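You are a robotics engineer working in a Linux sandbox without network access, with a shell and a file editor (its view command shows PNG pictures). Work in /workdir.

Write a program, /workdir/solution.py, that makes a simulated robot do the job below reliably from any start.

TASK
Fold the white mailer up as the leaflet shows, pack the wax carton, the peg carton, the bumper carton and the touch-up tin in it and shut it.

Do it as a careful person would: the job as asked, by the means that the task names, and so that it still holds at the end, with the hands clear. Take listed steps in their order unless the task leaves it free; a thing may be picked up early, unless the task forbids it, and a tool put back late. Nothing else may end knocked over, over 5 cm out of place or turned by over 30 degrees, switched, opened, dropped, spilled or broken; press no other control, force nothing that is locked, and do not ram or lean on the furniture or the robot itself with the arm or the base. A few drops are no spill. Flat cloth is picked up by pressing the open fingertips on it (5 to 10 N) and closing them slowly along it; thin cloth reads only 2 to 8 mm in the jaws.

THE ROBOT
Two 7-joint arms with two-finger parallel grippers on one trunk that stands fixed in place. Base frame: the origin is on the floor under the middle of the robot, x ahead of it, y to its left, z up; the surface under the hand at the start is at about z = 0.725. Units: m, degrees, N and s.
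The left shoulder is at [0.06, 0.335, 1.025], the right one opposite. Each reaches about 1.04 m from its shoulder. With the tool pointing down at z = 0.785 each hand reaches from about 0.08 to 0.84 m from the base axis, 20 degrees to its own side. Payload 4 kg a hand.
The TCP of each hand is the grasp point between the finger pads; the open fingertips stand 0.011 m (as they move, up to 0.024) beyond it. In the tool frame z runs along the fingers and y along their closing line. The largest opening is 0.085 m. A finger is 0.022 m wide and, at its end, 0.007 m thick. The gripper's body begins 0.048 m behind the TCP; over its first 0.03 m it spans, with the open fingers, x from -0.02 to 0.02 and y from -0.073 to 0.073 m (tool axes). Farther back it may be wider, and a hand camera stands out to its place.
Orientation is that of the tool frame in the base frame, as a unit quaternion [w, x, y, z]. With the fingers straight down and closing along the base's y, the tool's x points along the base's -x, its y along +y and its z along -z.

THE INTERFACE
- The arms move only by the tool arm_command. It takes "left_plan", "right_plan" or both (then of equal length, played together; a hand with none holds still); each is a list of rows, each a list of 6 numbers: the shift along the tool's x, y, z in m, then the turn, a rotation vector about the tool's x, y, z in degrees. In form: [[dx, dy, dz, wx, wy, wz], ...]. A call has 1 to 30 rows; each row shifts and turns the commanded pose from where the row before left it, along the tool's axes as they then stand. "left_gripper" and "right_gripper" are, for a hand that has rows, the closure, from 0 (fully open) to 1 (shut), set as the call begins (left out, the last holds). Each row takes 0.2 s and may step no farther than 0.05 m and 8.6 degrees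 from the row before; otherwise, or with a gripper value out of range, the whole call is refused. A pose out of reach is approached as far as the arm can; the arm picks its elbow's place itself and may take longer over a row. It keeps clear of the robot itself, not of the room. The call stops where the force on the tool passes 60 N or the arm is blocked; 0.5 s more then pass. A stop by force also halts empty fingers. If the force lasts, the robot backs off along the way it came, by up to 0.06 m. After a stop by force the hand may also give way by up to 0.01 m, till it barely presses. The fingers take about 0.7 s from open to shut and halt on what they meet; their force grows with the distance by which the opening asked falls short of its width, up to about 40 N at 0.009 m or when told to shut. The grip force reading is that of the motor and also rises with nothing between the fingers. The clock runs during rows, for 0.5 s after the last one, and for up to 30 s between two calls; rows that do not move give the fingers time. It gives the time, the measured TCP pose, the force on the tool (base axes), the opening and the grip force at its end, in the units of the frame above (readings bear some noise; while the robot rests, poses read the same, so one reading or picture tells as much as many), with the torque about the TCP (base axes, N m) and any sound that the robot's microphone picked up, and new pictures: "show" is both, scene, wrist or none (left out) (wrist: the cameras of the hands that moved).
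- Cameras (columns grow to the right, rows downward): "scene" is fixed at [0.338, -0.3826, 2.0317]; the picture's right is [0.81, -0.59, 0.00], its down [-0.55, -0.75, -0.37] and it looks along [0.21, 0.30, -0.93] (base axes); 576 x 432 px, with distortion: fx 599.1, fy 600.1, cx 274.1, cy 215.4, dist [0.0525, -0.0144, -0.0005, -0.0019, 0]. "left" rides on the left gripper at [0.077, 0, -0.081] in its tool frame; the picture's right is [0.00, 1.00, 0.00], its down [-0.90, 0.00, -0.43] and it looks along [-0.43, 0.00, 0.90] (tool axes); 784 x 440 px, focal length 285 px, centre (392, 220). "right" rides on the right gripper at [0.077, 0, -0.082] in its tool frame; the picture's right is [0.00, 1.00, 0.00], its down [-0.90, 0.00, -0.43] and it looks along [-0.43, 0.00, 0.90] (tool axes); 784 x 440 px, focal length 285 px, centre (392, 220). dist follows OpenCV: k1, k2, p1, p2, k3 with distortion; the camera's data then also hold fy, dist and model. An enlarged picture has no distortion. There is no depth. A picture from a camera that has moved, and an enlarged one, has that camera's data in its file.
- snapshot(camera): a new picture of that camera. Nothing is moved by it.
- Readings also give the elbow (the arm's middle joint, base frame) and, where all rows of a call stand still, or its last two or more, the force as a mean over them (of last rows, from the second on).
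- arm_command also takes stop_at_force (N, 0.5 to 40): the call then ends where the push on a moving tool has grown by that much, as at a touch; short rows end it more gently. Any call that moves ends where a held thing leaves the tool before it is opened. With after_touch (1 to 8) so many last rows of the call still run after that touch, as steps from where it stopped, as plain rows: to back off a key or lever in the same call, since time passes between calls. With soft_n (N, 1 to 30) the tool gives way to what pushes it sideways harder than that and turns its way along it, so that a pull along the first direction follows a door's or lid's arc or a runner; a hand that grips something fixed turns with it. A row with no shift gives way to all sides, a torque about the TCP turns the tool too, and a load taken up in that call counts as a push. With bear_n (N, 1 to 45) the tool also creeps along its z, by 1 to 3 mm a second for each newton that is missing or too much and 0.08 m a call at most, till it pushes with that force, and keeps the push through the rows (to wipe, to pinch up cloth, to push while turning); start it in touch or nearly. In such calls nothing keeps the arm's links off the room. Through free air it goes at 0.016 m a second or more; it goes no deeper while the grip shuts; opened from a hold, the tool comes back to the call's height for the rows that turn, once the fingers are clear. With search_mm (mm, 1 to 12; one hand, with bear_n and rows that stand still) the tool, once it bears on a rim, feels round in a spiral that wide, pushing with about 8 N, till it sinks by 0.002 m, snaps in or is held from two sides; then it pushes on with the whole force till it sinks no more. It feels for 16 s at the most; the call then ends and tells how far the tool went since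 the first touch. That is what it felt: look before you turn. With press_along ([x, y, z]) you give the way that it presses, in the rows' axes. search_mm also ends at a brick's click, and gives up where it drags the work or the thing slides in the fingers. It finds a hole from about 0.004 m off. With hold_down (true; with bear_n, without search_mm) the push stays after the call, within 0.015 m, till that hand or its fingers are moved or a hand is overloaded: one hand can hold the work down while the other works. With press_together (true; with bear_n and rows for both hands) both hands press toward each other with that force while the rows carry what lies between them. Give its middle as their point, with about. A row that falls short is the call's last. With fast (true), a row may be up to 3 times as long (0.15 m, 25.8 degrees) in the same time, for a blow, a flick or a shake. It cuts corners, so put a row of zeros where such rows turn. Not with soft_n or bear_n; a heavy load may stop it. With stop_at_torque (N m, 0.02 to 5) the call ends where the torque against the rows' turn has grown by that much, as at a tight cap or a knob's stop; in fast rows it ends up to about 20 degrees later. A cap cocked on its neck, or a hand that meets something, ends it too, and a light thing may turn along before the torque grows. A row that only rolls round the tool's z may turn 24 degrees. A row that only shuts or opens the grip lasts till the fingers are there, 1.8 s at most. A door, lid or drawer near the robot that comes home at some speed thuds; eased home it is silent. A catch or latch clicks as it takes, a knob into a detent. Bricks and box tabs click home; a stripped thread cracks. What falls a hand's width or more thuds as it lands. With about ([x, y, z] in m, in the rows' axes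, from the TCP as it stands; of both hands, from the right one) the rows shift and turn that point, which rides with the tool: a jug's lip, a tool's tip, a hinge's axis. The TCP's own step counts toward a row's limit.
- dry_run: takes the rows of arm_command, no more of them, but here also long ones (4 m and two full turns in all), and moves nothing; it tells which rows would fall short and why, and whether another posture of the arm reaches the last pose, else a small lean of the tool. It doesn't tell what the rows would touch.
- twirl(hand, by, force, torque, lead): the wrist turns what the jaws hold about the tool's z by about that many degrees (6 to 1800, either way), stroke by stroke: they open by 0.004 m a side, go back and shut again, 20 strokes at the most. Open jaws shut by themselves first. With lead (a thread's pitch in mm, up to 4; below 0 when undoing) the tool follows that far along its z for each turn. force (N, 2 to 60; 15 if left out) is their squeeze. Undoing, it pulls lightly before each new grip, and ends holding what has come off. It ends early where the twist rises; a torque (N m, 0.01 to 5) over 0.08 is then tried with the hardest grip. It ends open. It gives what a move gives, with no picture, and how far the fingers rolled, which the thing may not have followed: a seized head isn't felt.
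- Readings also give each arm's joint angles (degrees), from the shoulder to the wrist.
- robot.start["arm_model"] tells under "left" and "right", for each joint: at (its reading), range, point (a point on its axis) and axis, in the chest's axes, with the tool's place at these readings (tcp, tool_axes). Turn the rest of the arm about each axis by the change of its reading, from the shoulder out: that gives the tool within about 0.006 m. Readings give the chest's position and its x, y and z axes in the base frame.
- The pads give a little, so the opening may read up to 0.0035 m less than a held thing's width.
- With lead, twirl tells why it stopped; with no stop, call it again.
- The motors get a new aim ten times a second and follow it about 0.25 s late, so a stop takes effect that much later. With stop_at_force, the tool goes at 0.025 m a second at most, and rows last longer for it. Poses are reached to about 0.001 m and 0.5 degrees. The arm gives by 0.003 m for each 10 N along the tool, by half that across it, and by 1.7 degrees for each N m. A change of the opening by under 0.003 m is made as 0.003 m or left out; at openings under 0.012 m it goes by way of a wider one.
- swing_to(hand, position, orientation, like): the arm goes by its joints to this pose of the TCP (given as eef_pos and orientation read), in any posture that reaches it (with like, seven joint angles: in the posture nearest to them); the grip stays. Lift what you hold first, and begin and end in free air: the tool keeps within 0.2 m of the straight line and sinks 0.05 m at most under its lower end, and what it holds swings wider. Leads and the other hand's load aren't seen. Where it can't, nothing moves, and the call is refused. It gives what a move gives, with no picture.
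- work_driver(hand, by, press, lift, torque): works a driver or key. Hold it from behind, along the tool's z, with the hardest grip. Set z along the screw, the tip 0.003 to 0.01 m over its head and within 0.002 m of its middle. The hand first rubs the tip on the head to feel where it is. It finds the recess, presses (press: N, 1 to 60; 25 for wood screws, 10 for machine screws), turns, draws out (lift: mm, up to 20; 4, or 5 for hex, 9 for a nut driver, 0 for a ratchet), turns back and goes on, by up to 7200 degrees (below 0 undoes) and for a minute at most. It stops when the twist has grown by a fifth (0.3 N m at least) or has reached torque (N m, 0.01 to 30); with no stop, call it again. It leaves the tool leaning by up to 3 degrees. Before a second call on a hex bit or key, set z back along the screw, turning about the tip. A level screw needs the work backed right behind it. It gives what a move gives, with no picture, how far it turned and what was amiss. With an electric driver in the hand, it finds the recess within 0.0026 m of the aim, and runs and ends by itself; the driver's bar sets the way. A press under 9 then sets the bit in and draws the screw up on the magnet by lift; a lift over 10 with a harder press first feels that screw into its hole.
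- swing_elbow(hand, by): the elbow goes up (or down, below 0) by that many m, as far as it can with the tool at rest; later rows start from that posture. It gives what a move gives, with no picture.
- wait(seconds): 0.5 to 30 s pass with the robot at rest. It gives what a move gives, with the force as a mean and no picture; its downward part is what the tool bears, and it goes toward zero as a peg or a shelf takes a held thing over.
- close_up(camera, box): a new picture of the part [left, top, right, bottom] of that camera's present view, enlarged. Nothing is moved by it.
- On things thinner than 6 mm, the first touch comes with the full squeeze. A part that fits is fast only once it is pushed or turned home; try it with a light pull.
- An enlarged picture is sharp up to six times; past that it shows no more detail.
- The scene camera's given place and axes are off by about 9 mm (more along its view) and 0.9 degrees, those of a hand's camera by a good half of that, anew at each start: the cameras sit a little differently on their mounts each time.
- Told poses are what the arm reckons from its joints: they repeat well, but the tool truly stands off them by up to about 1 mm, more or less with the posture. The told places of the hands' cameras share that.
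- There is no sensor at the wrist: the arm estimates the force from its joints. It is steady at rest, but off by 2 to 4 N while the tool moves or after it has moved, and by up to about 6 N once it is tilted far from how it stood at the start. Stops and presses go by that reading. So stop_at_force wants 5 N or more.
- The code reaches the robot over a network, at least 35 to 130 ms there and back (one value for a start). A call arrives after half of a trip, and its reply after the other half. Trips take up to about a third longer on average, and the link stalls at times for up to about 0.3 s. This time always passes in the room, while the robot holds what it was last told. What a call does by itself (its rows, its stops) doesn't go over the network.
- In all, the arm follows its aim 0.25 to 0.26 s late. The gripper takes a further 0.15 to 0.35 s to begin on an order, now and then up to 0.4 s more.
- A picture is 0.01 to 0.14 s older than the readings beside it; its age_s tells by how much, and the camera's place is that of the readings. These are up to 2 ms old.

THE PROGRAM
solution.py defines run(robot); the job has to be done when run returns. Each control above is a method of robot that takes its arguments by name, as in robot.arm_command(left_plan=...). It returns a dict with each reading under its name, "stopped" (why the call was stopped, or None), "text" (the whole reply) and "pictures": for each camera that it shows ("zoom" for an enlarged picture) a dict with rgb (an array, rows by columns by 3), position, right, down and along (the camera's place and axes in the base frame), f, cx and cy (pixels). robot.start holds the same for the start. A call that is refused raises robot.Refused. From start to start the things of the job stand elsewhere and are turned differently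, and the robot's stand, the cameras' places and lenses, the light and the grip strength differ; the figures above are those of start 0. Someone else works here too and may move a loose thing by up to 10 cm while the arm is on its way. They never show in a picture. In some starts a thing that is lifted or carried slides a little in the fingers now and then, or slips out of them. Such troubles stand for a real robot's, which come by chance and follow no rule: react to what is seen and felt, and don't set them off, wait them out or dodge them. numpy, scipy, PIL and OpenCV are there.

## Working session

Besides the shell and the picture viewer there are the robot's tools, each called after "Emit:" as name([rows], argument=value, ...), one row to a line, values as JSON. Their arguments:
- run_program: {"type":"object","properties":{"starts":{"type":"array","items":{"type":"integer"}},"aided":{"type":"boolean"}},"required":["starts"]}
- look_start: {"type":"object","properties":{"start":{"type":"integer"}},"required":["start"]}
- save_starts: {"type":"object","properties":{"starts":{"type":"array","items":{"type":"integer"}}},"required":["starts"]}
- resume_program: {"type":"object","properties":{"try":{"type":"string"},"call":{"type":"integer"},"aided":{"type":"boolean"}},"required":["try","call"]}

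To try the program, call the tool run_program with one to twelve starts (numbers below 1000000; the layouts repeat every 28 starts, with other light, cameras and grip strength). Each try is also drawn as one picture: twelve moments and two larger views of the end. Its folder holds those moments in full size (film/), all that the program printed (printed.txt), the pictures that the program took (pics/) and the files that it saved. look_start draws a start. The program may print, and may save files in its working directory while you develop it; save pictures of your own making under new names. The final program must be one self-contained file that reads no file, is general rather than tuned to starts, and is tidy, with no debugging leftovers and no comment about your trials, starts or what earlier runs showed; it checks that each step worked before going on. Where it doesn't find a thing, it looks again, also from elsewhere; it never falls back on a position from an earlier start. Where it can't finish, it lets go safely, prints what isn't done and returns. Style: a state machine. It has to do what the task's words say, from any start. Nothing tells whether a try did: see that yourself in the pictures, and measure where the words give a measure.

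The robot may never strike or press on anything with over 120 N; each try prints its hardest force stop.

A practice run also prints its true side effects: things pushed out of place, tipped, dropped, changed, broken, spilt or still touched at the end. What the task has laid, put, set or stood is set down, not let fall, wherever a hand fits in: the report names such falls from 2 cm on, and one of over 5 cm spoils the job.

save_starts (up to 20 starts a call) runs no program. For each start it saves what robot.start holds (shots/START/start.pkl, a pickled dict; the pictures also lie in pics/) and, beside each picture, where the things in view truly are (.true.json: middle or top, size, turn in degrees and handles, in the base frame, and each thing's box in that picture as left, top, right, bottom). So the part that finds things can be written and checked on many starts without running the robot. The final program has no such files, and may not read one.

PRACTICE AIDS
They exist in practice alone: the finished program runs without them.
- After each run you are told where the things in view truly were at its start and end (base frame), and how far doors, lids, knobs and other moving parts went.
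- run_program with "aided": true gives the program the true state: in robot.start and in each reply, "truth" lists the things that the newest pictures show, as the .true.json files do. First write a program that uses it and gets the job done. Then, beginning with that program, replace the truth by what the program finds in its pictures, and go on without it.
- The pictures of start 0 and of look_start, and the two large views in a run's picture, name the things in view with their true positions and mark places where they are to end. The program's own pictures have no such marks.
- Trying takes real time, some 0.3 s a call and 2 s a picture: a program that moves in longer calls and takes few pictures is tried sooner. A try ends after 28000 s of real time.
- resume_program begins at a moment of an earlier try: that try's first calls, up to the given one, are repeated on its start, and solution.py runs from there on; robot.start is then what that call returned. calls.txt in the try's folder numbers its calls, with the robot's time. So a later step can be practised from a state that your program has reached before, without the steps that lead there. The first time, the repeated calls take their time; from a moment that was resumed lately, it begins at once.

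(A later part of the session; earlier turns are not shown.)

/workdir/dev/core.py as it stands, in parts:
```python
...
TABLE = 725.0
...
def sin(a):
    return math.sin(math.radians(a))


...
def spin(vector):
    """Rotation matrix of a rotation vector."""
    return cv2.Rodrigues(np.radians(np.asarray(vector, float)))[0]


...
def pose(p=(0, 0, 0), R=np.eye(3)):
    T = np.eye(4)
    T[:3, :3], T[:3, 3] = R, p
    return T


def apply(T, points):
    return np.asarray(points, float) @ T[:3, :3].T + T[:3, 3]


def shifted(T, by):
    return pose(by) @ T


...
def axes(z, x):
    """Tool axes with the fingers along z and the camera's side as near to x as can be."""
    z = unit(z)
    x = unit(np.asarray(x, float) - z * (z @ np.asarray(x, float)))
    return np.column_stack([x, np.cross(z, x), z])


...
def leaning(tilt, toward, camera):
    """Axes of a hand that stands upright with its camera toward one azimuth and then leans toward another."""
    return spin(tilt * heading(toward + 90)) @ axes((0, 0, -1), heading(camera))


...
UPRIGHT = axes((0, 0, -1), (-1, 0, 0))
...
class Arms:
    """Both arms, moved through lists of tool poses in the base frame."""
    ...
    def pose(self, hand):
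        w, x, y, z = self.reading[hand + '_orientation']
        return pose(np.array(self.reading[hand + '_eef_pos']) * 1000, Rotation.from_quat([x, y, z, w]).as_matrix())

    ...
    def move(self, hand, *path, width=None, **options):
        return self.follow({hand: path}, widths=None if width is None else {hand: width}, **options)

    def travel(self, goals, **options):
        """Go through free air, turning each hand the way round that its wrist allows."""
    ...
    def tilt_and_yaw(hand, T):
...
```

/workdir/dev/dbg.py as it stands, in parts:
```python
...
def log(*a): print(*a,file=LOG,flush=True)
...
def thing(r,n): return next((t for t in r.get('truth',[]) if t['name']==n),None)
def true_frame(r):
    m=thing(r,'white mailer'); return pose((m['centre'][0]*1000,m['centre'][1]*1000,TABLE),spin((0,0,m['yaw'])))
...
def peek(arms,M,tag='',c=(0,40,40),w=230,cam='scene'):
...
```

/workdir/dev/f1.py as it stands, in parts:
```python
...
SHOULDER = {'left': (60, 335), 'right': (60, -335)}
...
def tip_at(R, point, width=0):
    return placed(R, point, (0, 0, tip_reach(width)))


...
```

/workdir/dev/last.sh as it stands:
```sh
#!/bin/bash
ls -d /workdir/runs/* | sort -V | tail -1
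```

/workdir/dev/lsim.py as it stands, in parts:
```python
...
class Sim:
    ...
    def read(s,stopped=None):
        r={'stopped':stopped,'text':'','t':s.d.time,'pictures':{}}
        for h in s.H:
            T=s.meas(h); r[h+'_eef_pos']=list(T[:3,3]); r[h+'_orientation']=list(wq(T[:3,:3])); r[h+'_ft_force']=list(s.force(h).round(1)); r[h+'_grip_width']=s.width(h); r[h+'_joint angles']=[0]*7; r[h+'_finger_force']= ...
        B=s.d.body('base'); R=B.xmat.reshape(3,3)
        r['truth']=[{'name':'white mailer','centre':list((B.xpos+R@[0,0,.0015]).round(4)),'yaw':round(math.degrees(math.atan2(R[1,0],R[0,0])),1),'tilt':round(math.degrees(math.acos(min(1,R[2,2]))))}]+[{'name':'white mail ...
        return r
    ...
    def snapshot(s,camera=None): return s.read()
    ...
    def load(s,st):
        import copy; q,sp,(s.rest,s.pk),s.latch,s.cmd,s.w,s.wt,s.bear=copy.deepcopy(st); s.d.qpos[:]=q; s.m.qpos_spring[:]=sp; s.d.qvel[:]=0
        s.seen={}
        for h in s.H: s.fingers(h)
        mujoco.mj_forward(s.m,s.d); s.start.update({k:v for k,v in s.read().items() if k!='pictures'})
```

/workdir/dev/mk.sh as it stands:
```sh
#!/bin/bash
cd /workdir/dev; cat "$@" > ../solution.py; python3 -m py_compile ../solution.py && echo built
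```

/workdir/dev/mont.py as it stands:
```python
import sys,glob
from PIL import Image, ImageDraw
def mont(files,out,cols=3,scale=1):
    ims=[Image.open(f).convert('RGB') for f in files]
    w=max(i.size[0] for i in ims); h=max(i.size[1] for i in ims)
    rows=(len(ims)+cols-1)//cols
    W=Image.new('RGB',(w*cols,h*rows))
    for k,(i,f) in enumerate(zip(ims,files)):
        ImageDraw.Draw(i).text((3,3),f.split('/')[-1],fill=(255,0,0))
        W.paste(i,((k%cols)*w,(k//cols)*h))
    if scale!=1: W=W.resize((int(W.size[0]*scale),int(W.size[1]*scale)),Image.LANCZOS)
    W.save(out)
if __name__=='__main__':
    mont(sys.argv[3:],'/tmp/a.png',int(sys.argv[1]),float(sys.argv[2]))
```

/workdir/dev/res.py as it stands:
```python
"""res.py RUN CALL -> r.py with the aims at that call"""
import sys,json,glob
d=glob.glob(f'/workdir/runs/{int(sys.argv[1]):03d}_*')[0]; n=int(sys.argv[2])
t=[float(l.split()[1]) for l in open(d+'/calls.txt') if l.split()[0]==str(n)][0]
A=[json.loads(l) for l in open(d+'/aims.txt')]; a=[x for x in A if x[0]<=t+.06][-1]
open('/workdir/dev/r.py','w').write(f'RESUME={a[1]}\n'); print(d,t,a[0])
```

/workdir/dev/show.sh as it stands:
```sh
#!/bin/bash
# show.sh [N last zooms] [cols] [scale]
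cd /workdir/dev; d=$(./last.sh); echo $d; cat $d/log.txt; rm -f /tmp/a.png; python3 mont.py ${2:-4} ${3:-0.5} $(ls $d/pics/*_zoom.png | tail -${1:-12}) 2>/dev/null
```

```bash
cd /workdir/dev; cat lib0.py; cat > /tmp/lay.py <<'E'
import pickle,json,glob,math,numpy as np
for s in range(28):
    T={}
    for f in glob.glob(f'/workdir/shots/{s}/pics/*.true.json'):
        d=json.load(open(f)); d=d if isinstance(d,list) else d.get('things',[])
        for t in d: T[t['name']]=t
    o=f'{s:2d} '
    m=T.get('white mailer'); o+='M %4d %4d %4d | '%(m['centre'][0]*1e3,m['centre'][1]*1e3,m['yaw'])
    for n in ('wax carton','peg carton','bumper carton','touch-up tin'):
        t=T.get(n)
        if not t: o+=' '*25; continue
        c=np.array(t['centre'][:2])*1e3; sh=np.array([60,335*np.sign(c[1])]); d=c-sh; a=math.degrees(math.atan2(d[1],d[0]))
        o+='%4d %4d r%3d a%3d | '%(*c,np.linalg.norm(d),(t['yaw']-a+90)%180-90)
    print(o)
E
python3 /tmp/lay.py
```

```text
import json, time, math
import numpy as np, cv2
from scipy.spatial.transform import Rotation as Rot
np.set_printoptions(precision=4, suppress=True, linewidth=160)
HANDS=('left','right')
def unit(v):
    v=np.asarray(v,float); return v/np.linalg.norm(v)
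def rot(axis,deg): return Rot.from_rotvec(unit(axis)*math.radians(deg)).as_matrix()
def pose(p,R):
    T=np.eye(4); T[:3,:3]=R; T[:3,3]=p; return T
def frame(z,y):
    z=unit(z); y=np.asarray(y,float); y=unit(y-z*(y@z)); return np.column_stack([np.cross(y,z),y,z])
def frame_zx(z,x):
    z=unit(z); x=np.asarray(x,float); x=unit(x-z*(x@z)); return np.column_stack([x,np.cross(z,x),z])
def q2R(q): return Rot.from_quat([q[1],q[2],q[3],q[0]]).as_matrix()
def R2q(R):
    q=Rot.from_matrix(R).as_quat(); return [float(q[3]),float(q[0]),float(q[1]),float(q[2])]
def row(A,B):
    d=A[:3,:3].T@(B[:3,3]-A[:3,3]); w=np.degrees(Rot.from_matrix(A[:3,:3].T@B[:3,:3]).as_rotvec())
    return [float(v) for v in (*d,*w)]
def blend(A,B,s):
    w=Rot.from_matrix(A[:3,:3].T@B[:3,:3]).as_rotvec()
    return pose(A[:3,3]+(B[:3,3]-A[:3,3])*s, A[:3,:3]@Rot.from_rotvec(w*s).as_matrix())
def nsteps(A,B,step,turn):
    r=row(A,B); return max(1,math.ceil(np.linalg.norm(r[:3])/step-1e-6),math.ceil(np.linalg.norm(r[3:])/turn-1e-6))
class Bot:
    def __init__(s,robot):
        s.r=robot; s.last=robot.start; s.truth=robot.start.get('truth')
        s.cmd={h:s.meas(h) for h in HANDS}; s.arm=arms(robot.start) if 'arm_model' in robot.start else None
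    def meas(s,h): return pose(s.last[h+'_eef_pos'],q2R(s.last[h+'_orientation']))
    def took(s,r):
        if 'left_eef_pos' in r: s.last=r
        if r.get('truth'): s.truth=r['truth']
        return r
    def move(s,left=None,right=None,step=0.04,turn=8,grip=None,show=None,hold=0,**kw):
        way={h:([w] if isinstance(w,np.ndarray) and w.ndim==2 else list(w)) for h,w in (('left',left),('right',right)) if w is not None}
        n=max(len(w) for w in way.values())
        pts={h:[] for h in way}; cur={h:s.cmd[h] for h in way}
        for i in range(n):
            tg={h:w[min(i,len(w)-1)] for h,w in way.items()}
            k=max(nsteps(cur[h],tg[h],step,turn) for h in way)
            for h in way:
                pts[h]+=[blend(cur[h],tg[h],(j+1)/k) for j in range(k)]; cur[h]=tg[h]
        for h in way: pts[h]+=[pts[h][-1]]*hold
        N=len(next(iter(pts.values())))
        for i in range(0,N,30):
            a=dict(kw)
            for h in way:
                seq=[s.cmd[h]]+pts[h][i:i+30]
                a[h+'_plan']=[row(x,y) for x,y in zip(seq,seq[1:])]
                if grip and h in grip and i==0: a[h+'_gripper']=grip[h]
            if show and i+30>=N: a['show']=show
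            r=s.took(s.r.arm_command(**a))
            for h in way: s.cmd[h]=pts[h][min(i+29,N-1)]
            if r['stopped']:
                log('  stopped:',r['stopped'][:70])
                for h in way: s.cmd[h]=s.meas(h)
                break
        return r
    def err(s,h): return np.array(row(s.cmd[h],s.meas(h)))
    def thing(s,n):
        for t in s.truth or []:
            if t['name']==n: return t
    def angles(s):
        return {t['name'].replace('white mailer ',''):t['now'] for t in s.truth or [] if 'now' in t}
def project(pic,P):
    d=np.asarray(P,float)-pic['position']; x=d@pic['right']/(d@pic['along']); y=d@pic['down']/(d@pic['along'])
    if 'dist' in pic:
        k1,k2,p1,p2,k3=pic['dist']; r2=x*x+y*y; g=1+k1*r2+k2*r2**2+k3*r2**3
        x,y=x*g+2*p1*x*y+p2*(r2+2*x*x), y*g+p1*(r2+2*y*y)+2*p2*x*y
    return np.stack([pic['cx']+pic['f']*x,pic['cy']+pic.get('fy',pic['f'])*y],-1)
DOWN=frame([0,0,-1],[0,1,0])
class Arm:
    def __init__(s,model,chest):
        s.at=np.radians(model['at']); s.lim=np.radians(model['range'])
        s.pt=np.array(model['point'])+chest; s.ax=np.array([unit(a) for a in model['axis']])
        s.T0=pose(np.array(model['tcp'])+chest,Rot.from_matrix(np.array(model['tool_axes']).T).as_matrix())
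        s.K=np.array([[[0,-a[2],a[1]],[a[2],0,-a[0]],[-a[1],a[0],0]] for a in s.ax]); s.K2=s.K@s.K
    def fk(s,q):
        d=q-s.at; Rs=np.eye(3)+np.sin(d)[:,None,None]*s.K+(1-np.cos(d))[:,None,None]*s.K2
        R=np.eye(3); t=np.zeros(3); P=np.empty((7,3)); A=np.empty((7,3))
        for i in range(7):
            P[i]=R@s.pt[i]+t; A[i]=R@s.ax[i]
            R=R@Rs[i]; t=P[i]-R@s.pt[i]
        return pose(t,R)@s.T0,P,A
    def ik(s,T,q,iters=60,pull=0.15):
        q=np.array(q,float); mid=s.lim.mean(1); half=(s.lim[:,1]-s.lim[:,0])/2
        for k in range(iters):
            F,P,A=s.fk(q)
            e=np.r_[T[:3,3]-F[:3,3],0.3*cv2.Rodrigues(T[:3,:3]@F[:3,:3].T)[0].ravel()]
            J=np.vstack([np.cross(A,F[:3,3]-P).T,0.3*A.T])
            Ji=J.T@np.linalg.inv(J@J.T+1e-4*np.eye(6))
            u=(q-mid)/half; dq=Ji@e
            if k<iters-6: dq+=(np.eye(7)-Ji@J)@(-pull*u**7*3)
            m=np.abs(dq).max()
            q=np.clip(q+dq*min(1,0.3/max(m,1e-9)),s.lim[:,0],s.lim[:,1])
            if m<2e-4: break
        return q,np.linalg.norm(e)
def arms(start): return {h:Arm(start['arm_model'][h],np.array(start['chest position'])) for h in HANDS}
def swing(b,h,T,seeds=()):
    a=b.arm[h]; q0=np.radians(b.last[h+'_joint angles']); best=None
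    for q7 in (q0[6],-2.,0.,2.):
        qs=a.at.copy(); qs[6]=q7
        q,e=a.ik(T,qs); mg=np.minimum(q-a.lim[:,0],a.lim[:,1]-q).min()
        c=e*100-min(mg,.5)+.3*np.abs(q-q0)[:6].sum()+(1 if q[5]<0 else 0)
        if best is None or c<best[0]: best=(c,q)
    r=b.took(b.r.swing_to(hand=h,position=[float(v) for v in T[:3,3]],orientation=R2q(T[:3,:3]),like=[float(v) for v in np.degrees(best[1])]))
    b.cmd[h]=T if not r['stopped'] else b.meas(h)
    return r
TABLE=.725
def tipz(w): return float(np.interp(w,[0,.02,.043,.064,.085],[.024,.0238,.0215,.0172,.011]))
LOG=open('log.txt','w')
def log(*a): print(*a,file=LOG,flush=True)
def mailer(b):
    m=b.thing('white mailer'); c=np.array(m['centre']); yaw=m['yaw']
    pts=[];
    ref={'left inner wall':(-.2167,0),'right inner wall':(.2167,0),'left wall top':(-.18,0),'right wall top':(.18,0),'left front ear':(-.135,-.0993),'right front ear':(.135,-.0993)}
    return pose([c[0],c[1],TABLE],rot([0,0,1],yaw))
def at(M,tip,z,x,off=(0,0,.024)):
    R=frame_zx(z,x); return M@pose(np.array(tip)*1e-3-R@np.array(off),R)
def lean(deg,az):
    t,a=math.radians(deg),math.radians(az); return np.array([-math.sin(t)*math.cos(a),-math.sin(t)*math.sin(a),-math.cos(t)])
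def state(b,tag='',cam='scene'):
    b.took(b.r.snapshot(camera=cam)); m=b.thing('white mailer')
    log(tag,m and (m['centre'],m['yaw'],m['tilt']),{k:v for k,v in b.angles().items() if abs(v)>.5},'F',b.last['left_ft_force'],b.last['right_ft_force'])
def zoom(b,M,tag='',c=(0,60,30),w=.24):
    sc=b.scene; P=(M@np.r_[np.array(c)*1e-3,1])[:3]; u=project(sc,P); k=w*sc['f']/((P-sc['position'])@sc['along'])
    box=[max(0,u[0]-k*1.33),max(0,u[1]-k),min(576,u[0]+k*1.33),min(432,u[1]+k)]
    b.took(b.r.close_up(camera='scene',box=[int(v) for v in box])); m=b.thing('white mailer')
    log(tag,m and (m['centre'],m['yaw'],m['tilt']),{k:v for k,v in b.angles().items() if abs(v)>.5},'F',b.last['left_ft_force'],b.last['right_ft_force'])
def tip_in(b,h,M,off=(0,0,.024)): return ((np.linalg.inv(M)@b.meas(h))@np.r_[off,1])[:3]*1000
def shifted(T,d): T=T.copy(); T[:3,3]+=d; return T
def split(h,R):
    z=R[:,2]; ax=np.cross([0,0,-1],z); s=np.linalg.norm(ax)
    tilt=ax/s*math.atan2(s,-z[2]) if s>1e-9 else np.zeros(3)
    Y=Rot.from_rotvec(-tilt).as_matrix()@R@DOWN.T; yaw=math.degrees(math.atan2(Y[1,0],Y[0,0]))
    return tilt,((yaw+35)%360-35 if h=='left' else (yaw+325)%360-325)
def way(h,A,B,n=None):
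    (t0,y0),(t1,y1)=split(h,A[:3,:3]),split(h,B[:3,:3])
    n=n or max(1,math.ceil((abs(y1-y0)+np.degrees(np.linalg.norm(t1-t0)))/8),math.ceil(np.linalg.norm(A[:3,3]-B[:3,3])/.04))
    return [pose(A[:3,3]+(B[:3,3]-A[:3,3])*s,Rot.from_rotvec(t0+(t1-t0)*s).as_matrix()@rot([0,0,1],y0+(y1-y0)*s)@DOWN) for s in np.arange(1,n+1)/n]
def travel(b,left=None,right=None,**kw):
    tg={h:T for h,T in (('left',left),('right',right)) if T is not None}
    n=max(len(way(h,b.cmd[h],T)) for h,T in tg.items())
    r=b.move(**{h:way(h,b.cmd[h],T,n) for h,T in tg.items()},step=.049,turn=8.5,**kw)
    for h in tg:
        e=b.err(h)
        if np.linalg.norm(e[:3])>.004 or np.linalg.norm(e[3:])>2:
            log('SHORT',h,e,b.last[h+'_joint angles'],[l for l in r['text'].split('\n') if 'reach' in l or 'short' in l]); raise SystemExit
    return r
def hold(b,h,n=15):
    return b.move(**{h:b.cmd[h]},hold=3,bear_n=n,hold_down=True,press_along=[float(v) for v in b.cmd[h][:3,:3].T@[0,0,-1]])
 0 M  545  -30  -66 |  720  282 r662 a 47 |  582  321 r522 a 35 |  795 -277 r737 a 84 |  627 -339 r567 a-20 | 
 1 M  584  -89  -73 |  865  287 r806 a 27 |  566  379 r507 a-87 |  773 -268 r716 a-10 |  580 -433 r529 a 66 | 
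 2 M  550  -70 -118 |  815  138 r780 a-29 |  497  251 r445 a-36 |  776 -394 r718 a 75 |  533 -356 r473 a  0 | 
 3 M  614  -44  -81 |  604  351 r544 a-60 |  747  235 r694 a-59 |  722 -409 r666 a-48 |  545 -345 r485 a 28 | 
 4 M  554  -59  -98 |  681  274 r623 a 42 |  844  191 r797 a 28 |  620 -351 r560 a-80 |  729 -304 r669 a 30 | 
 5 M  554   44 -121 |  478  370 r419 a 59 |  760  302 r700 a-43 |  624 -257 r569 a-78 |  654 -401 r597 a 26 | 
 6 M  586  -49 -118 |  549  254 r495 a 18 |  828  137 r793 a -4 |  584 -353 r524 a 27 |  678 -388 r620 a 22 | 
 7 M  560   28  -64 |  719  349 r659 a 73 |  492  462 r450 a  4 |  777 -354 r717 a 23 |  853 -110 r824 a 43 | 
 8 M  689  -15   62 |  659  276 r601 a-16 |  650  373 r591 a -7 |  720 -368 r660 a-21 |  622 -356 r562 a 20 | 
 9 M  562   37  -70 |  626  329 r566 a 21 |  508  489 r473 a 47 |  683 -366 r623 a 73 |  832 -167 r790 a-48 | 
10 M  538  100 -100 |  708  463 r660 a  0 |  788  291 r729 a 46 |  688 -157 r652 a-55 |  560 -211 r515 a 22 | 
11 M  560  -16  -67 |  599  387 r541 a -1 |  703  286 r644 a-48 |  839 -290 r780 a-11 |  516 -282 r459 a -6 | 
12 M  548 -125  -88 |  735  147 r700 a 79 |  906  203 r856 a-32 |  733 -375 r674 a 12 |  607 -515 r575 a  6 | 
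13 M  667  -96   93 |  593  235 r542 a  4 |  733  300 r673 a-37 |  492 -308 r432 a 36 |  851 -398 r793 a  5 | 
14 M  645 -170   32 |  709  208 r661 a 54 |  533  312 r473 a 53 |  751 -393 r693 a 29 |  571 -520 r543 a 61 | 
15 M  515  -77  -93 |  817  167 r775 a 72 |  668  251 r613 a-65 |  687 -329 r627 a-89 |  636 -461 r589 a-61 | 
16 M  533  -31 -108 |  777  220 r726 a 67 |  611  316 r551 a-15 |  838 -275 r780 a 16 |  607 -468 r562 a 78 | 
17 M  577   45  -94 |  721  332 r661 a-66 |  544  400 r488 a 40 |  780 -201 r732 a-26 |  732 -326 r672 a 46 | 
18 M  585   -7 -110 |  557  258 r502 a 75 |  705  331 r645 a 70 |  721 -424 r666 a-12 |  639 -280 r581 a-38 | 
19 M  571   -2  -98 |  772  290 r713 a 33 |  577  382 r519 a-51 |  733 -360 r673 a-23 |  618 -316 r558 a 22 | 
20 M  564 -109  -72 |  494  231 r446 a-36 |  644  168 r607 a-45 |  720 -381 r661 a 63 |  488 -456 r444 a -5 | 
21 M  557   47  -63 |  584  343 r524 a 21 |  763  335 r703 a-27 |  517 -277 r460 a -1 |  792 -166 r751 a 52 | 
22 M  552  147 -103 |  733  516 r696 a-33 |  617  525 r588 a 51 |  653 -320 r593 a-13 |  738 -174 r696 a 84 | 
23 M  572  -53  -88 |  752  289 r693 a 17 |  716  172 r675 a  2 |  694 -319 r634 a-38 |  863 -296 r803 a 56 | 
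24 M  596   -4  -85 |  646  406 r590 a -6 |  544  339 r484 a 86 |  639 -374 r580 a-37 |  737 -234 r684 a 33 | 
25 M  541   33  -87 |  787  294 r728 a-65 |  641  329 r581 a 16 |  708 -175 r667 a-15 |  605 -314 r545 a-42 | 
26 M  540   26  -77 |  792  290 r733 a-51 |  611  417 r557 a -3 |  760 -193 r714 a-79 |  712 -343 r652 a-60 | 
27 M  582   65 -116 |  761  398 r703 a 29 |  632  474 r588 a 41 |  892 -173 r847 a 70 |  645 -238 r592 a-34 | 
```

```bash
cd /workdir/dev; python3 - <<'E'
import pickle,numpy as np
np.set_printoptions(precision=3,suppress=True,linewidth=150)
for s in (15,0,12):
    st=pickle.load(open(f'/workdir/shots/{s}/start.pkl','rb'))
    print(st['chest position'],st['left_eef_pos'],st['right_eef_pos'])
    for h in ('left','right'):
        m=st['arm_model'][h]
        if s==15:
            for i in range(7): print(h,m['at'][i],m['range'][i],np.array(m['point'][i])+st['chest position'],m['axis'][i])
        P=np.array(m['point']); print(P[1],np.linalg.norm(P[3]-P[1]),np.linalg.norm(P[5]-P[3]),np.array(m['tool_axes'])@(P[5]-m['tcp']))
print([k for k in st]); print({k:(v if k!='rgb' else v.shape) for k,v in st['pictures']['scene'].items()})
E
```

```text
[0.0001, -0.0001, 1.0248] [0.4524, 0.0824, 1.0392] [0.5509, -0.3217, 0.969]
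left 17.82 [-175.0, 175.0] [0.06  0.33  0.896] [0.0, 0.0, -1.0]
left 23.6 [-126.0, 126.0] [0.062 0.335 1.025] [0.3061, 0.952, 0.0]
left -21.9 [-175.0, 175.0] [0.144 0.315 1.218] [0.3812, -0.1225, 0.9163]
left 79.73 [2.0, 145.0] [0.22  0.285 1.411] [0.6094, 0.7787, -0.1494]
left 8.79 [-175.0, 175.0] [0.373 0.149 1.37 ] [0.7521, -0.6273, -0.2021]
left 78.36 [-117.0, 117.0] [0.453 0.082 1.349] [0.6406, 0.7679, 0.0002]
left 140.17 [-175.0, 175.0] [0.453 0.082 1.181] [-0.0002, 0.0004, -1.0]
[0.062 0.335 0.   ] 0.4207667524888344 0.31441025746626017 [-0.    0.   -0.31]
right -32.85 [-175.0, 175.0] [ 0.06  -0.33   0.896] [0.0, 0.0, 1.0]
right 42.83 [-126.0, 126.0] [ 0.057 -0.335  1.025] [0.5425, 0.8401, 0.0]
right -63.7 [-175.0, 175.0] [ 0.174 -0.418  1.179] [-0.5711, 0.3688, -0.7334]
right 82.17 [2.0, 145.0] [ 0.292 -0.49   1.337] [-0.3119, 0.7289, 0.6095]
right 38.47 [-175.0, 175.0] [ 0.463 -0.377  1.3  ] [-0.83, -0.5212, 0.1985]
right 78.57 [-117.0, 117.0] [ 0.551 -0.322  1.279] [-0.5318, 0.8469, -0.0003]
right 147.9 [-175.0, 175.0] [ 0.551 -0.322  1.111] [0.0001, 0.0004, 1.0]
[ 0.057 -0.335  0.   ] 0.42074886809116907 0.3144478017096001 [-0.    -0.    -0.309]
[-0.0, -0.0, 1.0248] [0.4324, 0.1562, 1.0529] [0.5173, -0.254, 0.9706]
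[0.06  0.335 0.   ] 0.42080980264247647 0.31447909310477223 [-0.    0.   -0.31]
[ 0.058 -0.335  0.   ] 0.4207792532908437 0.31441234072472407 [-0.   -0.   -0.31]
[0.0001, 0.0002, 1.0249] [0.4595, 0.5827, 1.0402] [0.4762, -0.262, 1.0481]
[0.059 0.335 0.   ] 0.4207658018423075 0.31439308198495713 [ 0.    0.   -0.31]
[ 0.057 -0.334  0.   ] 0.42086546543996695 0.3144243788258156 [-0.   -0.   -0.31]
['stopped', 'text', 't', 'left_eef_pos', 'left_orientation', 'left_ft_force', 'left_wrist_torque', 'left_grip_width', 'left_finger_force', 'left_joint angles', 'left_elbow', 'right_eef_pos', 'right_orientation', 'right_ft_force', 'right_wrist_torque', 'right_grip_width', 'right_finger_force', 'right_joint angles', 'right_elbow', 'chest position', 'chest axes', 'pictures', 'arm_model']
{'position': array([0.223, 0.032, 1.862]), 'right': array([-0.418, -0.908,  0.   ]), 'down': array([-0.832,  0.383, -0.4  ]), 'along': array([ 0.363, -0.167, -0.916]), 'f': 515.3, 'cx': 274.1, 'cy': 215.4, 'fy': 516.1, 'dist': array([ 0.052, -0.014, -0.001, -0.002,  0.   ]), 'model': 'radial', 'age_s': 0.041, 'rgb': (432, 576, 3)}
```

```bash
cd /workdir/dev; cat > p1.py <<'E'


# ---------------------------------------------------------------- the four things

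class Item:
    def __init__(self, name, size, hand, place, slide=0):
        self.name, self.size, self.hand, self.place, self.slide = name, size, hand, place, slide
        self.frame = None


ITEMS = [Item('wax carton', (90, 40, 17), 'left', (-30, 4), -38), Item('peg carton', (70, 45, 20), 'left', (28, 4), 37.5),
         Item('bumper carton', (60, 50, 18), 'right', (-2.5, 29)), Item('touch-up tin', (50, 50, 25), 'right', (-2.5, -29))]


def reaches(hand, T, margin=12):
    return np.linalg.norm(apply(T, (0, 0, -310)) - (*SHOULDER[hand], 1025)) < 735 - margin


def item_grip(width, turn, pitch, roll):
    """A grip in the item's frame (on the table, x along it), leaning about the closing line and across it."""
    R = spin((0, 0, turn)) @ spin((roll, 0, 0)) @ spin((0, pitch, 0)) @ axes((0, 0, -1), (1, 0, 0))
    return tip_at(R, (0, 0, 3 + 11 * abs(sin(pitch)) + (width / 2 + 6.8) * abs(sin(roll))), width)


def choose_grip(hand, item):
    """The grip that the arm reaches with least lean, as (width, turn, pitch, roll)."""
    turns = range(0, 360, 15) if item.size[0] == item.size[1] else (0, 180)
    options = [(item.size[1], turn, pitch, roll) for turn in turns for pitch in (8, 18, 28, 38, -18, -28, -38) for roll in (0, 5, -5, 9, -9)]
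    def cost(grip):
        T = item.frame @ item_grip(*grip)
        yaw = abs(Arms.tilt_and_yaw(hand, T)[3])
        return abs(grip[2]) + 4 * abs(grip[3]) + yaw / 60 + 5 * (yaw > 290) + 1000 * (not reaches(hand, shifted(T, (0, 0, 60))))
    return min(options, key=cost)


def pack(arms, M, item, rep):
    hand, grip = item.hand, choose_grip(item.hand, item)
    width, T = grip[0], item.frame @ item_grip(*grip)
    log(item.name, grip, Arms.tilt_and_yaw(hand, T))
    arms.travel({hand: shifted(T, (0, 0, 60))}, widths={hand: min(width + 26, 84)})
    arms.move(hand, T, step=20, rest=1)
    arms.move(hand, T, width=width - 3, rest=4); rep(f'grip w{arms.width(hand):.1f} f{arms.reading[hand + "_finger_force"]}')
    arms.move(hand, shifted(T, (0, 0, 15)), shifted(T, (0, 0, 95)), step=20); rep(f'up w{arms.width(hand):.1f} f{arms.reading[hand + "_finger_force"]}')
    P = M @ pose((*item.place, 3), spin((0, 0, -90))) @ item_grip(width, 0, grip[2], 0)
    arms.travel({hand: shifted(P, (0, 0, 95))})
    arms.move(hand, shifted(P, (0, 0, 10)), step=20)
    arms.move(hand, P, step=4, rest=1); rep('down')
    arms.move(hand, P, width=width + 8, rest=3)
    arms.move(hand, shifted(P, (0, 0, 35)), step=15); rep('open')
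    if item.slide:
        side = np.sign(item.slide)
        at = lambda x, z: M @ tip_at(leaning(0, 0, -90), (item.place[0] - side * (width / 2 + 7) + x, item.place[1], z))
        arms.move(hand, at(-side * 12, 45), width=0, rest=3)
        arms.move(hand, at(-side * 12, 8), at(item.slide, 8), at(item.slide - side * 6, 8), step=10); rep('slid')
    arms.move(hand, shifted(arms.aim[hand], M[:3, :3] @ (0, -10, 110)), step=25)
E
cat > x5.py <<'E'
def run(robot):
    arms = Arms(robot); M = true_frame(robot.snapshot(camera='scene'))
    def rep(t):
        r = peek(arms, M, t, c=(0, 20, 30), w=170)
        for it in ITEMS:
            k = thing(r, it.name)
            if k and it is item: log('     ', it.name, apply(np.linalg.inv(M), np.array(k['centre']) * 1000), k['yaw'], k['tilt'])
        return r
    home = {h: pose((480, 330 * s, 950), UPRIGHT) for h, s in (('left', 1), ('right', -1))}
    arms.travel(home)
    r = robot.snapshot(camera='scene')
    for item in ITEMS:
        k = thing(r, item.name); item.frame = pose((k['centre'][0] * 1000, k['centre'][1] * 1000, TABLE), spin((0, 0, k['yaw'])))
    for item in ITEMS:
        pack(arms, M, item, rep)
        arms.travel({item.hand: home[item.hand]}); rep('home')
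E
python3 res.py 33 253; ./mk.sh core.py dbg.py r.py f1.py p1.py x5.py
```

```text
/workdir/runs/033_start15 358.5 358.4
built
```

Emit:
resume_program(try="033_start15", call=253, aided=true)

```text
start 15: the program ran to its end; ended at 458 s after 74 calls; force stops 0; side effects: kit box on the floor; picture: runs/034_start15/film.png
truly, at the start (base frame, m): white mailer middle [0.515, -0.077, 0.726], turned -93.0 degrees; wax carton middle [0.817, 0.167, 0.733], turned 60.0 degrees; white mailer inside top [0.519, -0.077, 0.728], turned -93.0 degrees; peg carton middle [0.668, 0.251, 0.735], turned 107.0 degrees; bumper carton middle [0.687, -0.329, 0.734], turned 91.0 degrees; touch-up tin middle [0.636, -0.461, 0.737], turned 106.0 degrees; white mailer right inner wall middle [0.502, -0.293, 0.726], turned to 0.0 degrees (shut 90.0, open 0.0); white mailer right wall top middle [0.505, -0.256, 0.726], turned to 0.0 degrees (shut 90.0, open 0.0); white mailer right outer wall middle [0.507, -0.219, 0.726], turned to 0.0 degrees (shut 90.0, open 0.0); white mailer right back ear middle [0.606, -0.217, 0.726], turned to 0.0 degrees (shut 90.0, open 0.0); white mailer right front ear middle [0.408, -0.205, 0.726], turned to 0.0 degrees (shut 90.0, open 0.0); white mailer right lid wing middle [0.708, -0.211, 0.726], turned to 0.0 degrees (shut 90.0, open 0.0); white mailer left front ear middle [0.424, 0.064, 0.726], turned to -0.0 degrees (shut 90.0, open 0.0); white mailer left outer wall middle [0.524, 0.066, 0.726], turned to 0.0 degrees (shut 90.0, open 0.0); white mailer left wall top middle [0.526, 0.103, 0.726], turned to 0.0 degrees (shut 90.0, open 0.0); white mailer left inner wall middle [0.528, 0.14, 0.726], turned to 0.0 degrees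 (shut 90.0, open 0.0)
truly, at the end (base frame, m): white mailer middle [0.481, -0.022, 0.067], turned 7.0 degrees; wax carton middle [0.531, -0.009, 0.733], turned -5.0 degrees; peg carton middle [0.516, -0.15, 0.735], turned -7.0 degrees; bumper carton middle [0.548, -0.08, 0.734], turned 174.0 degrees; touch-up tin middle [0.49, -0.074, 0.737], turned 98.0 degrees
truly, parts that move: white mailer right inner wall turns from 90 (shut) to 0 (open) degrees: 0 at the start, 0 to 104.9 on the way, 86.1 at the end; white mailer right wall top turns from 90 (shut) to 0 (open) degrees: 0 at the start, 0 to 98.7 on the way, 93.3 at the end; white mailer right outer wall turns from 90 (shut) to 0 (open) degrees: 0 at the start, 0 to 90.4 on the way, 89.6 at the end; white mailer right back ear turns from 90 (shut) to 0 (open) degrees: 0 at the start, 0 to 90.1 on the way, 89.6 at the end; white mailer right front ear turns from 90 (shut) to 0 (open) degrees: 0 at the start, 0 to 90.1 on the way, 89.6 at the end; white mailer right lid wing turns from 90 (shut) to 0 (open) degrees: 0 at the start, 0 to 19.6 on the way, 19.6 at the end; white mailer left front ear turns from 90 (shut) to 0 (open) degrees: -0 at the start, -0 to 90 on the way, 89.6 at the end; white mailer left outer wall turns from 90 (shut) to 0 (open) degrees: 0 at the start, 0 to 90.4 on the way, 89.6 at the end
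```

```bash
cd /workdir/dev; ./show.sh 12 4 0.5
```

```text
/workdir/runs/034_start15
wax carton (40, 180, 8, 9) [  2.5 -11.8   0.   60.6]
367 grip w40.3 f11.4 | 519 -80 0 -96 0 RLW=19 RWT=94 ROW=90 RFE=90 RIW=86 RBE=90 LBE=90 lid=67 fw=89 bw=89  | lag l[-1, -1, -2]
      wax carton [-276.9  271.5    9. ] 60.0 0
369 up w40.3 f10.9 | 519 -80 0 -96 0 L=-22  | lag l[-1, 0, -2]
      wax carton [-275.7  269.7  104. ] 60.0 0
   heard thud
374 down | 481 -22 -659 7 81   | lag
      wax carton [-29.7   4.9   9. ] -6.0 1
377 open | 481 -22 -659 7 81   | lag
      wax carton [-29.6   3.9   8. ] -6.0 0
382 slid | 481 -22 -659 7 81   | lag
      wax carton [-71.9   4.5   8. ] -5.0 0
386 home | 481 -22 -659 7 81   | lag
      wax carton [-71.9   4.5   8. ] -5.0 0
peg carton (45, 180, 8, 0) [  7.7   2.3   0.  107. ]
394 grip w44.8 f8.5 | 481 -22 -659 7 81   | lag l[0, -1, -2]
      peg carton [-344.9  114.6   10. ] 107.0 0
396 up w44.8 f8.2 | 481 -22 -659 7 81   | lag
      peg carton [-344.7  112.6  104. ] 107.0 0
404 down | 481 -22 -659 7 81   | lag
      peg carton [28.6  5.  12. ] -6.0 1
407 open | 481 -22 -659 7 81   | lag
      peg carton [28.6  5.  10. ] -6.0 0
411 slid | 481 -22 -659 7 81   | lag
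      peg carton [69.9  4.3 10. ] -7.0 0
416 home | 481 -22 -659 7 81   | lag l[-1, 3, 0]
      peg carton [69.9  4.3 10. ] -7.0 0
bumper carton (50, 0, 8, 0) [ -8.   -0.1  -0.  -89. ]
422 grip w49.6 f6.8 | 481 -22 -659 7 81   | lag l[0, 2, 1]
      bumper carton [230.1 193.1   9. ] 91.0 0
424 up w49.6 f6.9 | 481 -22 -659 7 81   | lag l[0, 2, 1]
      bumper carton [230.1 193.1 105. ] 91.0 0
430 down | 481 -22 -659 7 81   | lag l[0, 2, 1]
      bumper carton [-3.  28.8 12. ] 174.0 0
433 open | 481 -22 -659 7 81   | lag l[-1, 2, 1]
      bumper carton [-3.  28.8  9. ] 174.0 0
437 home | 481 -22 -659 7 81   | lag l[-1, 2, 1] r[1, 0, -2]
      bumper carton [-3.  28.8  9. ] 174.0 0
touch-up tin (50, 75, 8, 0) [ 0.1 -8.   0.   1. ]
443 grip w49.2 f17.6 | 481 -22 -659 7 81   | lag l[0, 2, 1] r[1, 2, -2]
      touch-up tin [365.7 156.1  13. ] 106.0 0
445 up w49.2 f17.5 | 481 -22 -659 7 81   | lag l[0, 2, 1] r[1, 1, -2]
      touch-up tin [365.6 157.1 107. ] 106.0 0
450 down | 481 -22 -659 7 81   | lag l[-1, 2, 1] r[1, 2, -2]
      touch-up tin [ -3.9 -29.6  15. ] 99.0 0
454 open | 481 -22 -659 7 81   | lag l[-1, 2, 1] r[1, 2, -1]
      touch-up tin [ -2.9 -29.5  12. ] 98.0 0
458 home | 481 -22 -659 7 81   | lag l[-1, 2, 1] r[0, 1, -2]
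      touch-up tin [ -2.9 -29.5  12. ] 98.0 0
```

View /tmp/a.png

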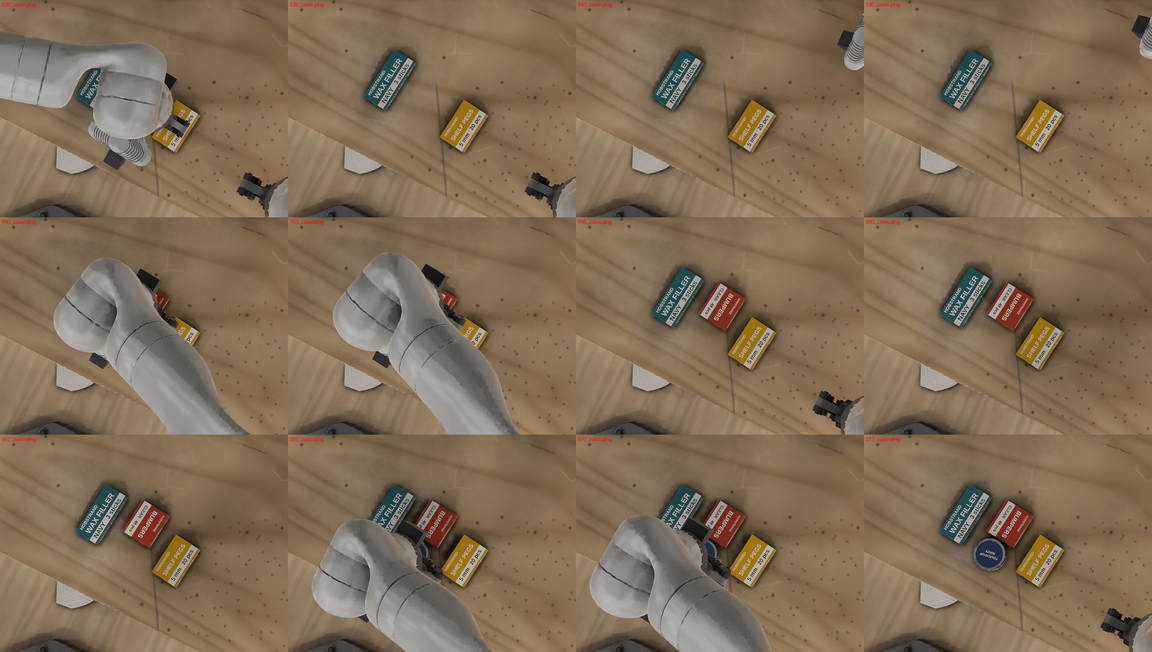

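```bash
cd /workdir/dev; python3 - <<'E'
s=open('p1.py').read()
s=s.replace("""    arms.travel({hand: shifted(P, (0, 0, 95))})
""","""    arms.travel({hand: shifted(P, M[:3, :3] @ (260 * (1 if hand == 'right' else -1) - item.place[0], -30 - item.place[1], 95))})
    arms.travel({hand: shifted(P, (0, 0, 95))})
""").replace("(width / 2 + 7) + x","(width / 2 + 11) + x")
open('p1.py','w').write(s)
s=open('x5.py').read()
s=s.replace("if k and it is item: log","if k and it is item and t in ('down', 'home'): log")
open('x5.py','w').write(s)
E
./mk.sh core.py dbg.py r.py f1.py p1.py x5.py
```

```text
built
```

Emit:
resume_program(try="033_start15", call=253, aided=true)

```text
start 15: the program ran to its end; ended at 472 s after 80 calls; force stops 0; side effects: none; picture: runs/035_start15/film.png
truly, at the start (base frame, m): white mailer middle [0.515, -0.077, 0.726], turned -93.0 degrees; wax carton middle [0.817, 0.167, 0.733], turned 60.0 degrees; white mailer inside top [0.519, -0.077, 0.728], turned -93.0 degrees; peg carton middle [0.668, 0.251, 0.735], turned 107.0 degrees; bumper carton middle [0.687, -0.329, 0.734], turned 91.0 degrees; touch-up tin middle [0.636, -0.461, 0.737], turned 106.0 degrees; white mailer right inner wall middle [0.502, -0.293, 0.726], turned to 0.0 degrees (shut 90.0, open 0.0); white mailer right wall top middle [0.505, -0.256, 0.726], turned to 0.0 degrees (shut 90.0, open 0.0); white mailer right outer wall middle [0.507, -0.219, 0.726], turned to 0.0 degrees (shut 90.0, open 0.0); white mailer right back ear middle [0.606, -0.217, 0.726], turned to 0.0 degrees (shut 90.0, open 0.0); white mailer right front ear middle [0.408, -0.205, 0.726], turned to 0.0 degrees (shut 90.0, open 0.0); white mailer right lid wing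 middle [0.708, -0.211, 0.726], turned to 0.0 degrees (shut 90.0, open 0.0); white mailer left front ear middle [0.424, 0.064, 0.726], turned to -0.0 degrees (shut 90.0, open 0.0); white mailer left outer wall middle [0.524, 0.066, 0.726], turned to 0.0 degrees (shut 90.0, open 0.0); white mailer left wall top middle [0.526, 0.103, 0.726], turned to 0.0 degrees (shut 90.0, open 0.0); white mailer left inner wall middle [0.528, 0.14, 0.726], turned to 0.0 degrees (shut 90.0, open 0.0)
truly, at the end (base frame, m): white mailer middle [0.52, -0.079, 0.726], turned -96.0 degrees; wax carton middle [0.531, -0.014, 0.736], turned -5.0 degrees; white mailer inside top [0.524, -0.08, 0.728], turned -96.0 degrees; peg carton middle [0.517, -0.146, 0.738], turned -7.0 degrees; bumper carton middle [0.687, -0.329, 0.734], turned 92.0 degrees; touch-up tin middle [0.491, -0.074, 0.74], turned 99.0 degrees; white mailer right lid wing middle [0.592, -0.209, 0.859], turned to 19.3 degrees (shut 90.0, open 0.0); white mailer right wall top middle [0.509, -0.184, 0.794], turned to 93.5 degrees (shut 90.0, open 0.0); white mailer right outer wall middle [0.509, -0.187, 0.761], turned to 89.6 degrees (shut 90.0, open 0.0); white mailer right front ear middle [0.472, -0.18, 0.76], turned to 89.6 degrees (shut 90.0, open 0.0); white mailer right inner wall middle [0.509, -0.18, 0.761], turned to 85.9 degrees (shut 90.0, open 0.0); white mailer tuck flap middle [0.648, -0.092, 0.942], turned to -0.0 degrees (shut 90.0, open 0.0); white mailer lid middle [0.611, -0.089, 0.854], turned to -22.3 degrees (shut 90.0, open 0.0); white mailer front wall middle [0.453, -0.073, 0.76], turned to 89.4 degrees (shut 90.0, open 0.0); white mailer back wall middle [0.586, -0.086, 0.761], turned to 89.6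 degrees (shut 90.0, open 0.0); white mailer left lid wing middle [0.624, 0.033, 0.855], turned to 0.1 degrees (shut 90.0, open 0.0)
truly, parts that move: white mailer right inner wall turns from 90 (shut) to 0 (open) degrees: 0 at the start, 0 to 85.9 on the way, 85.9 at the end; white mailer right wall top turns from 90 (shut) to 0 (open) degrees: 0 at the start, 0 to 93.5 on the way, 93.5 at the end; white mailer right outer wall turns from 90 (shut) to 0 (open) degrees: 0 at the start, 0 to 89.6 on the way, 89.6 at the end; white mailer right back ear turns from 90 (shut) to 0 (open) degrees: 0 at the start, 0 to 0 on the way, 0 at the end; white mailer right front ear turns from 90 (shut) to 0 (open) degrees: 0 at the start, 0 to 89.6 on the way, 89.6 at the end; white mailer right lid wing turns from 90 (shut) to 0 (open) degrees: 0 at the start, 0 to 19.3 on the way, 19.3 at the end; white mailer left front ear turns from 90 (shut) to 0 (open) degrees: -0 at the start, -0 to 89.6 on the way, 89.6 at the end; white mailer left outer wall turns from 90 (shut) to 0 (open) degrees: 0 at the start, 0 to 89.6 on the way, 89.6 at the end
```

```bash
cd /workdir/dev; ./show.sh 8 4 0.5; tail -2 $(./last.sh)/calls.txt
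```

```text
/workdir/runs/035_start15
wax carton (40, 180, 8, 9) [  2.5 -11.8   0.   60.6]
367 grip w40.3 f11.9 | 519 -80 0 -96 0 RLW=19 RWT=94 ROW=90 RFE=90 RIW=86 LBE=90 L=-22 lid=67 fw=89 bw=89  | lag l[0, -1, -2]
368 up w40.3 f11.1 | 519 -80 0 -96 0   | lag
377 down | 519 -81 0 -96 0 LIW=87 BW=90 FW=89 LOW=90 LWT=93 LFE=90  | lag l[1, -1, -3] Fl[-3, 0, 6]
      wax carton [-30.8   5.8  12. ] -6.0 0
381 open | 519 -81 0 -96 0   | lag
386 slid | 520 -77 0 -96 0   | lag
390 home | 520 -77 0 -96 0   | lag l[0, 2, 1]
      wax carton [-67.9   4.9  11. ] -5.0 0
peg carton (45, 180, 8, 0) [  7.7   2.3   0.  107. ]
397 grip w44.8 f9.1 | 520 -77 0 -96 0   | lag l[-1, 0, -2]
398 up w44.8 f8.0 | 520 -77 0 -96 0   | lag l[0, 1, -2]
407 down | 520 -77 0 -96 0   | lag l[0, -1, -2]
      peg carton [28.5  6.  13. ] -6.0 0
410 open | 520 -77 0 -96 0   | lag
415 slid | 520 -79 0 -96 0   | lag
420 home | 520 -79 0 -96 0   | lag l[-1, 2, 1]
      peg carton [65.8  4.9 13. ] -7.0 0
bumper carton (50, 0, 8, 0) [ -8.   -0.1  -0.  -89. ]
427 grip w49.6 f6.7 | 520 -79 0 -96 0   | lag l[-1, 2, 1]
STOP stopped in row 5 (right hand): the held thing left the tool; the commanded pose 
431 up w46.2 f0.1 | 520 -79 0 -96 0   | lag
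441 down | 520 -79 0 -96 0   | lag
      bumper carton [230.1 193.1   9. ] 92.0 0
444 open | 520 -79 0 -96 0   | lag
449 home | 520 -79 0 -96 0   | lag
      bumper carton [230.1 193.1   9. ] 92.0 0
touch-up tin (50, 75, 8, 0) [ 0.1 -8.   0.   1. ]
456 grip w49.2 f17.8 | 520 -79 0 -96 0   | lag
458 up w49.2 f17.8 | 520 -79 0 -96 0   | lag r[1, 1, -2]
464 down | 520 -79 0 -96 0   | lag
      touch-up tin [ -3.  -28.5  16. ] 99.0 0
468 open | 520 -79 0 -96 0   | lag r[1, 1, -2]
472 home | 520 -79 0 -96 0   | lag r[2, 1, -2]
      touch-up tin [ -3.  -28.5  15. ] 99.0 0
332 471.8 s arm_command
333 471.9 s close_up
```

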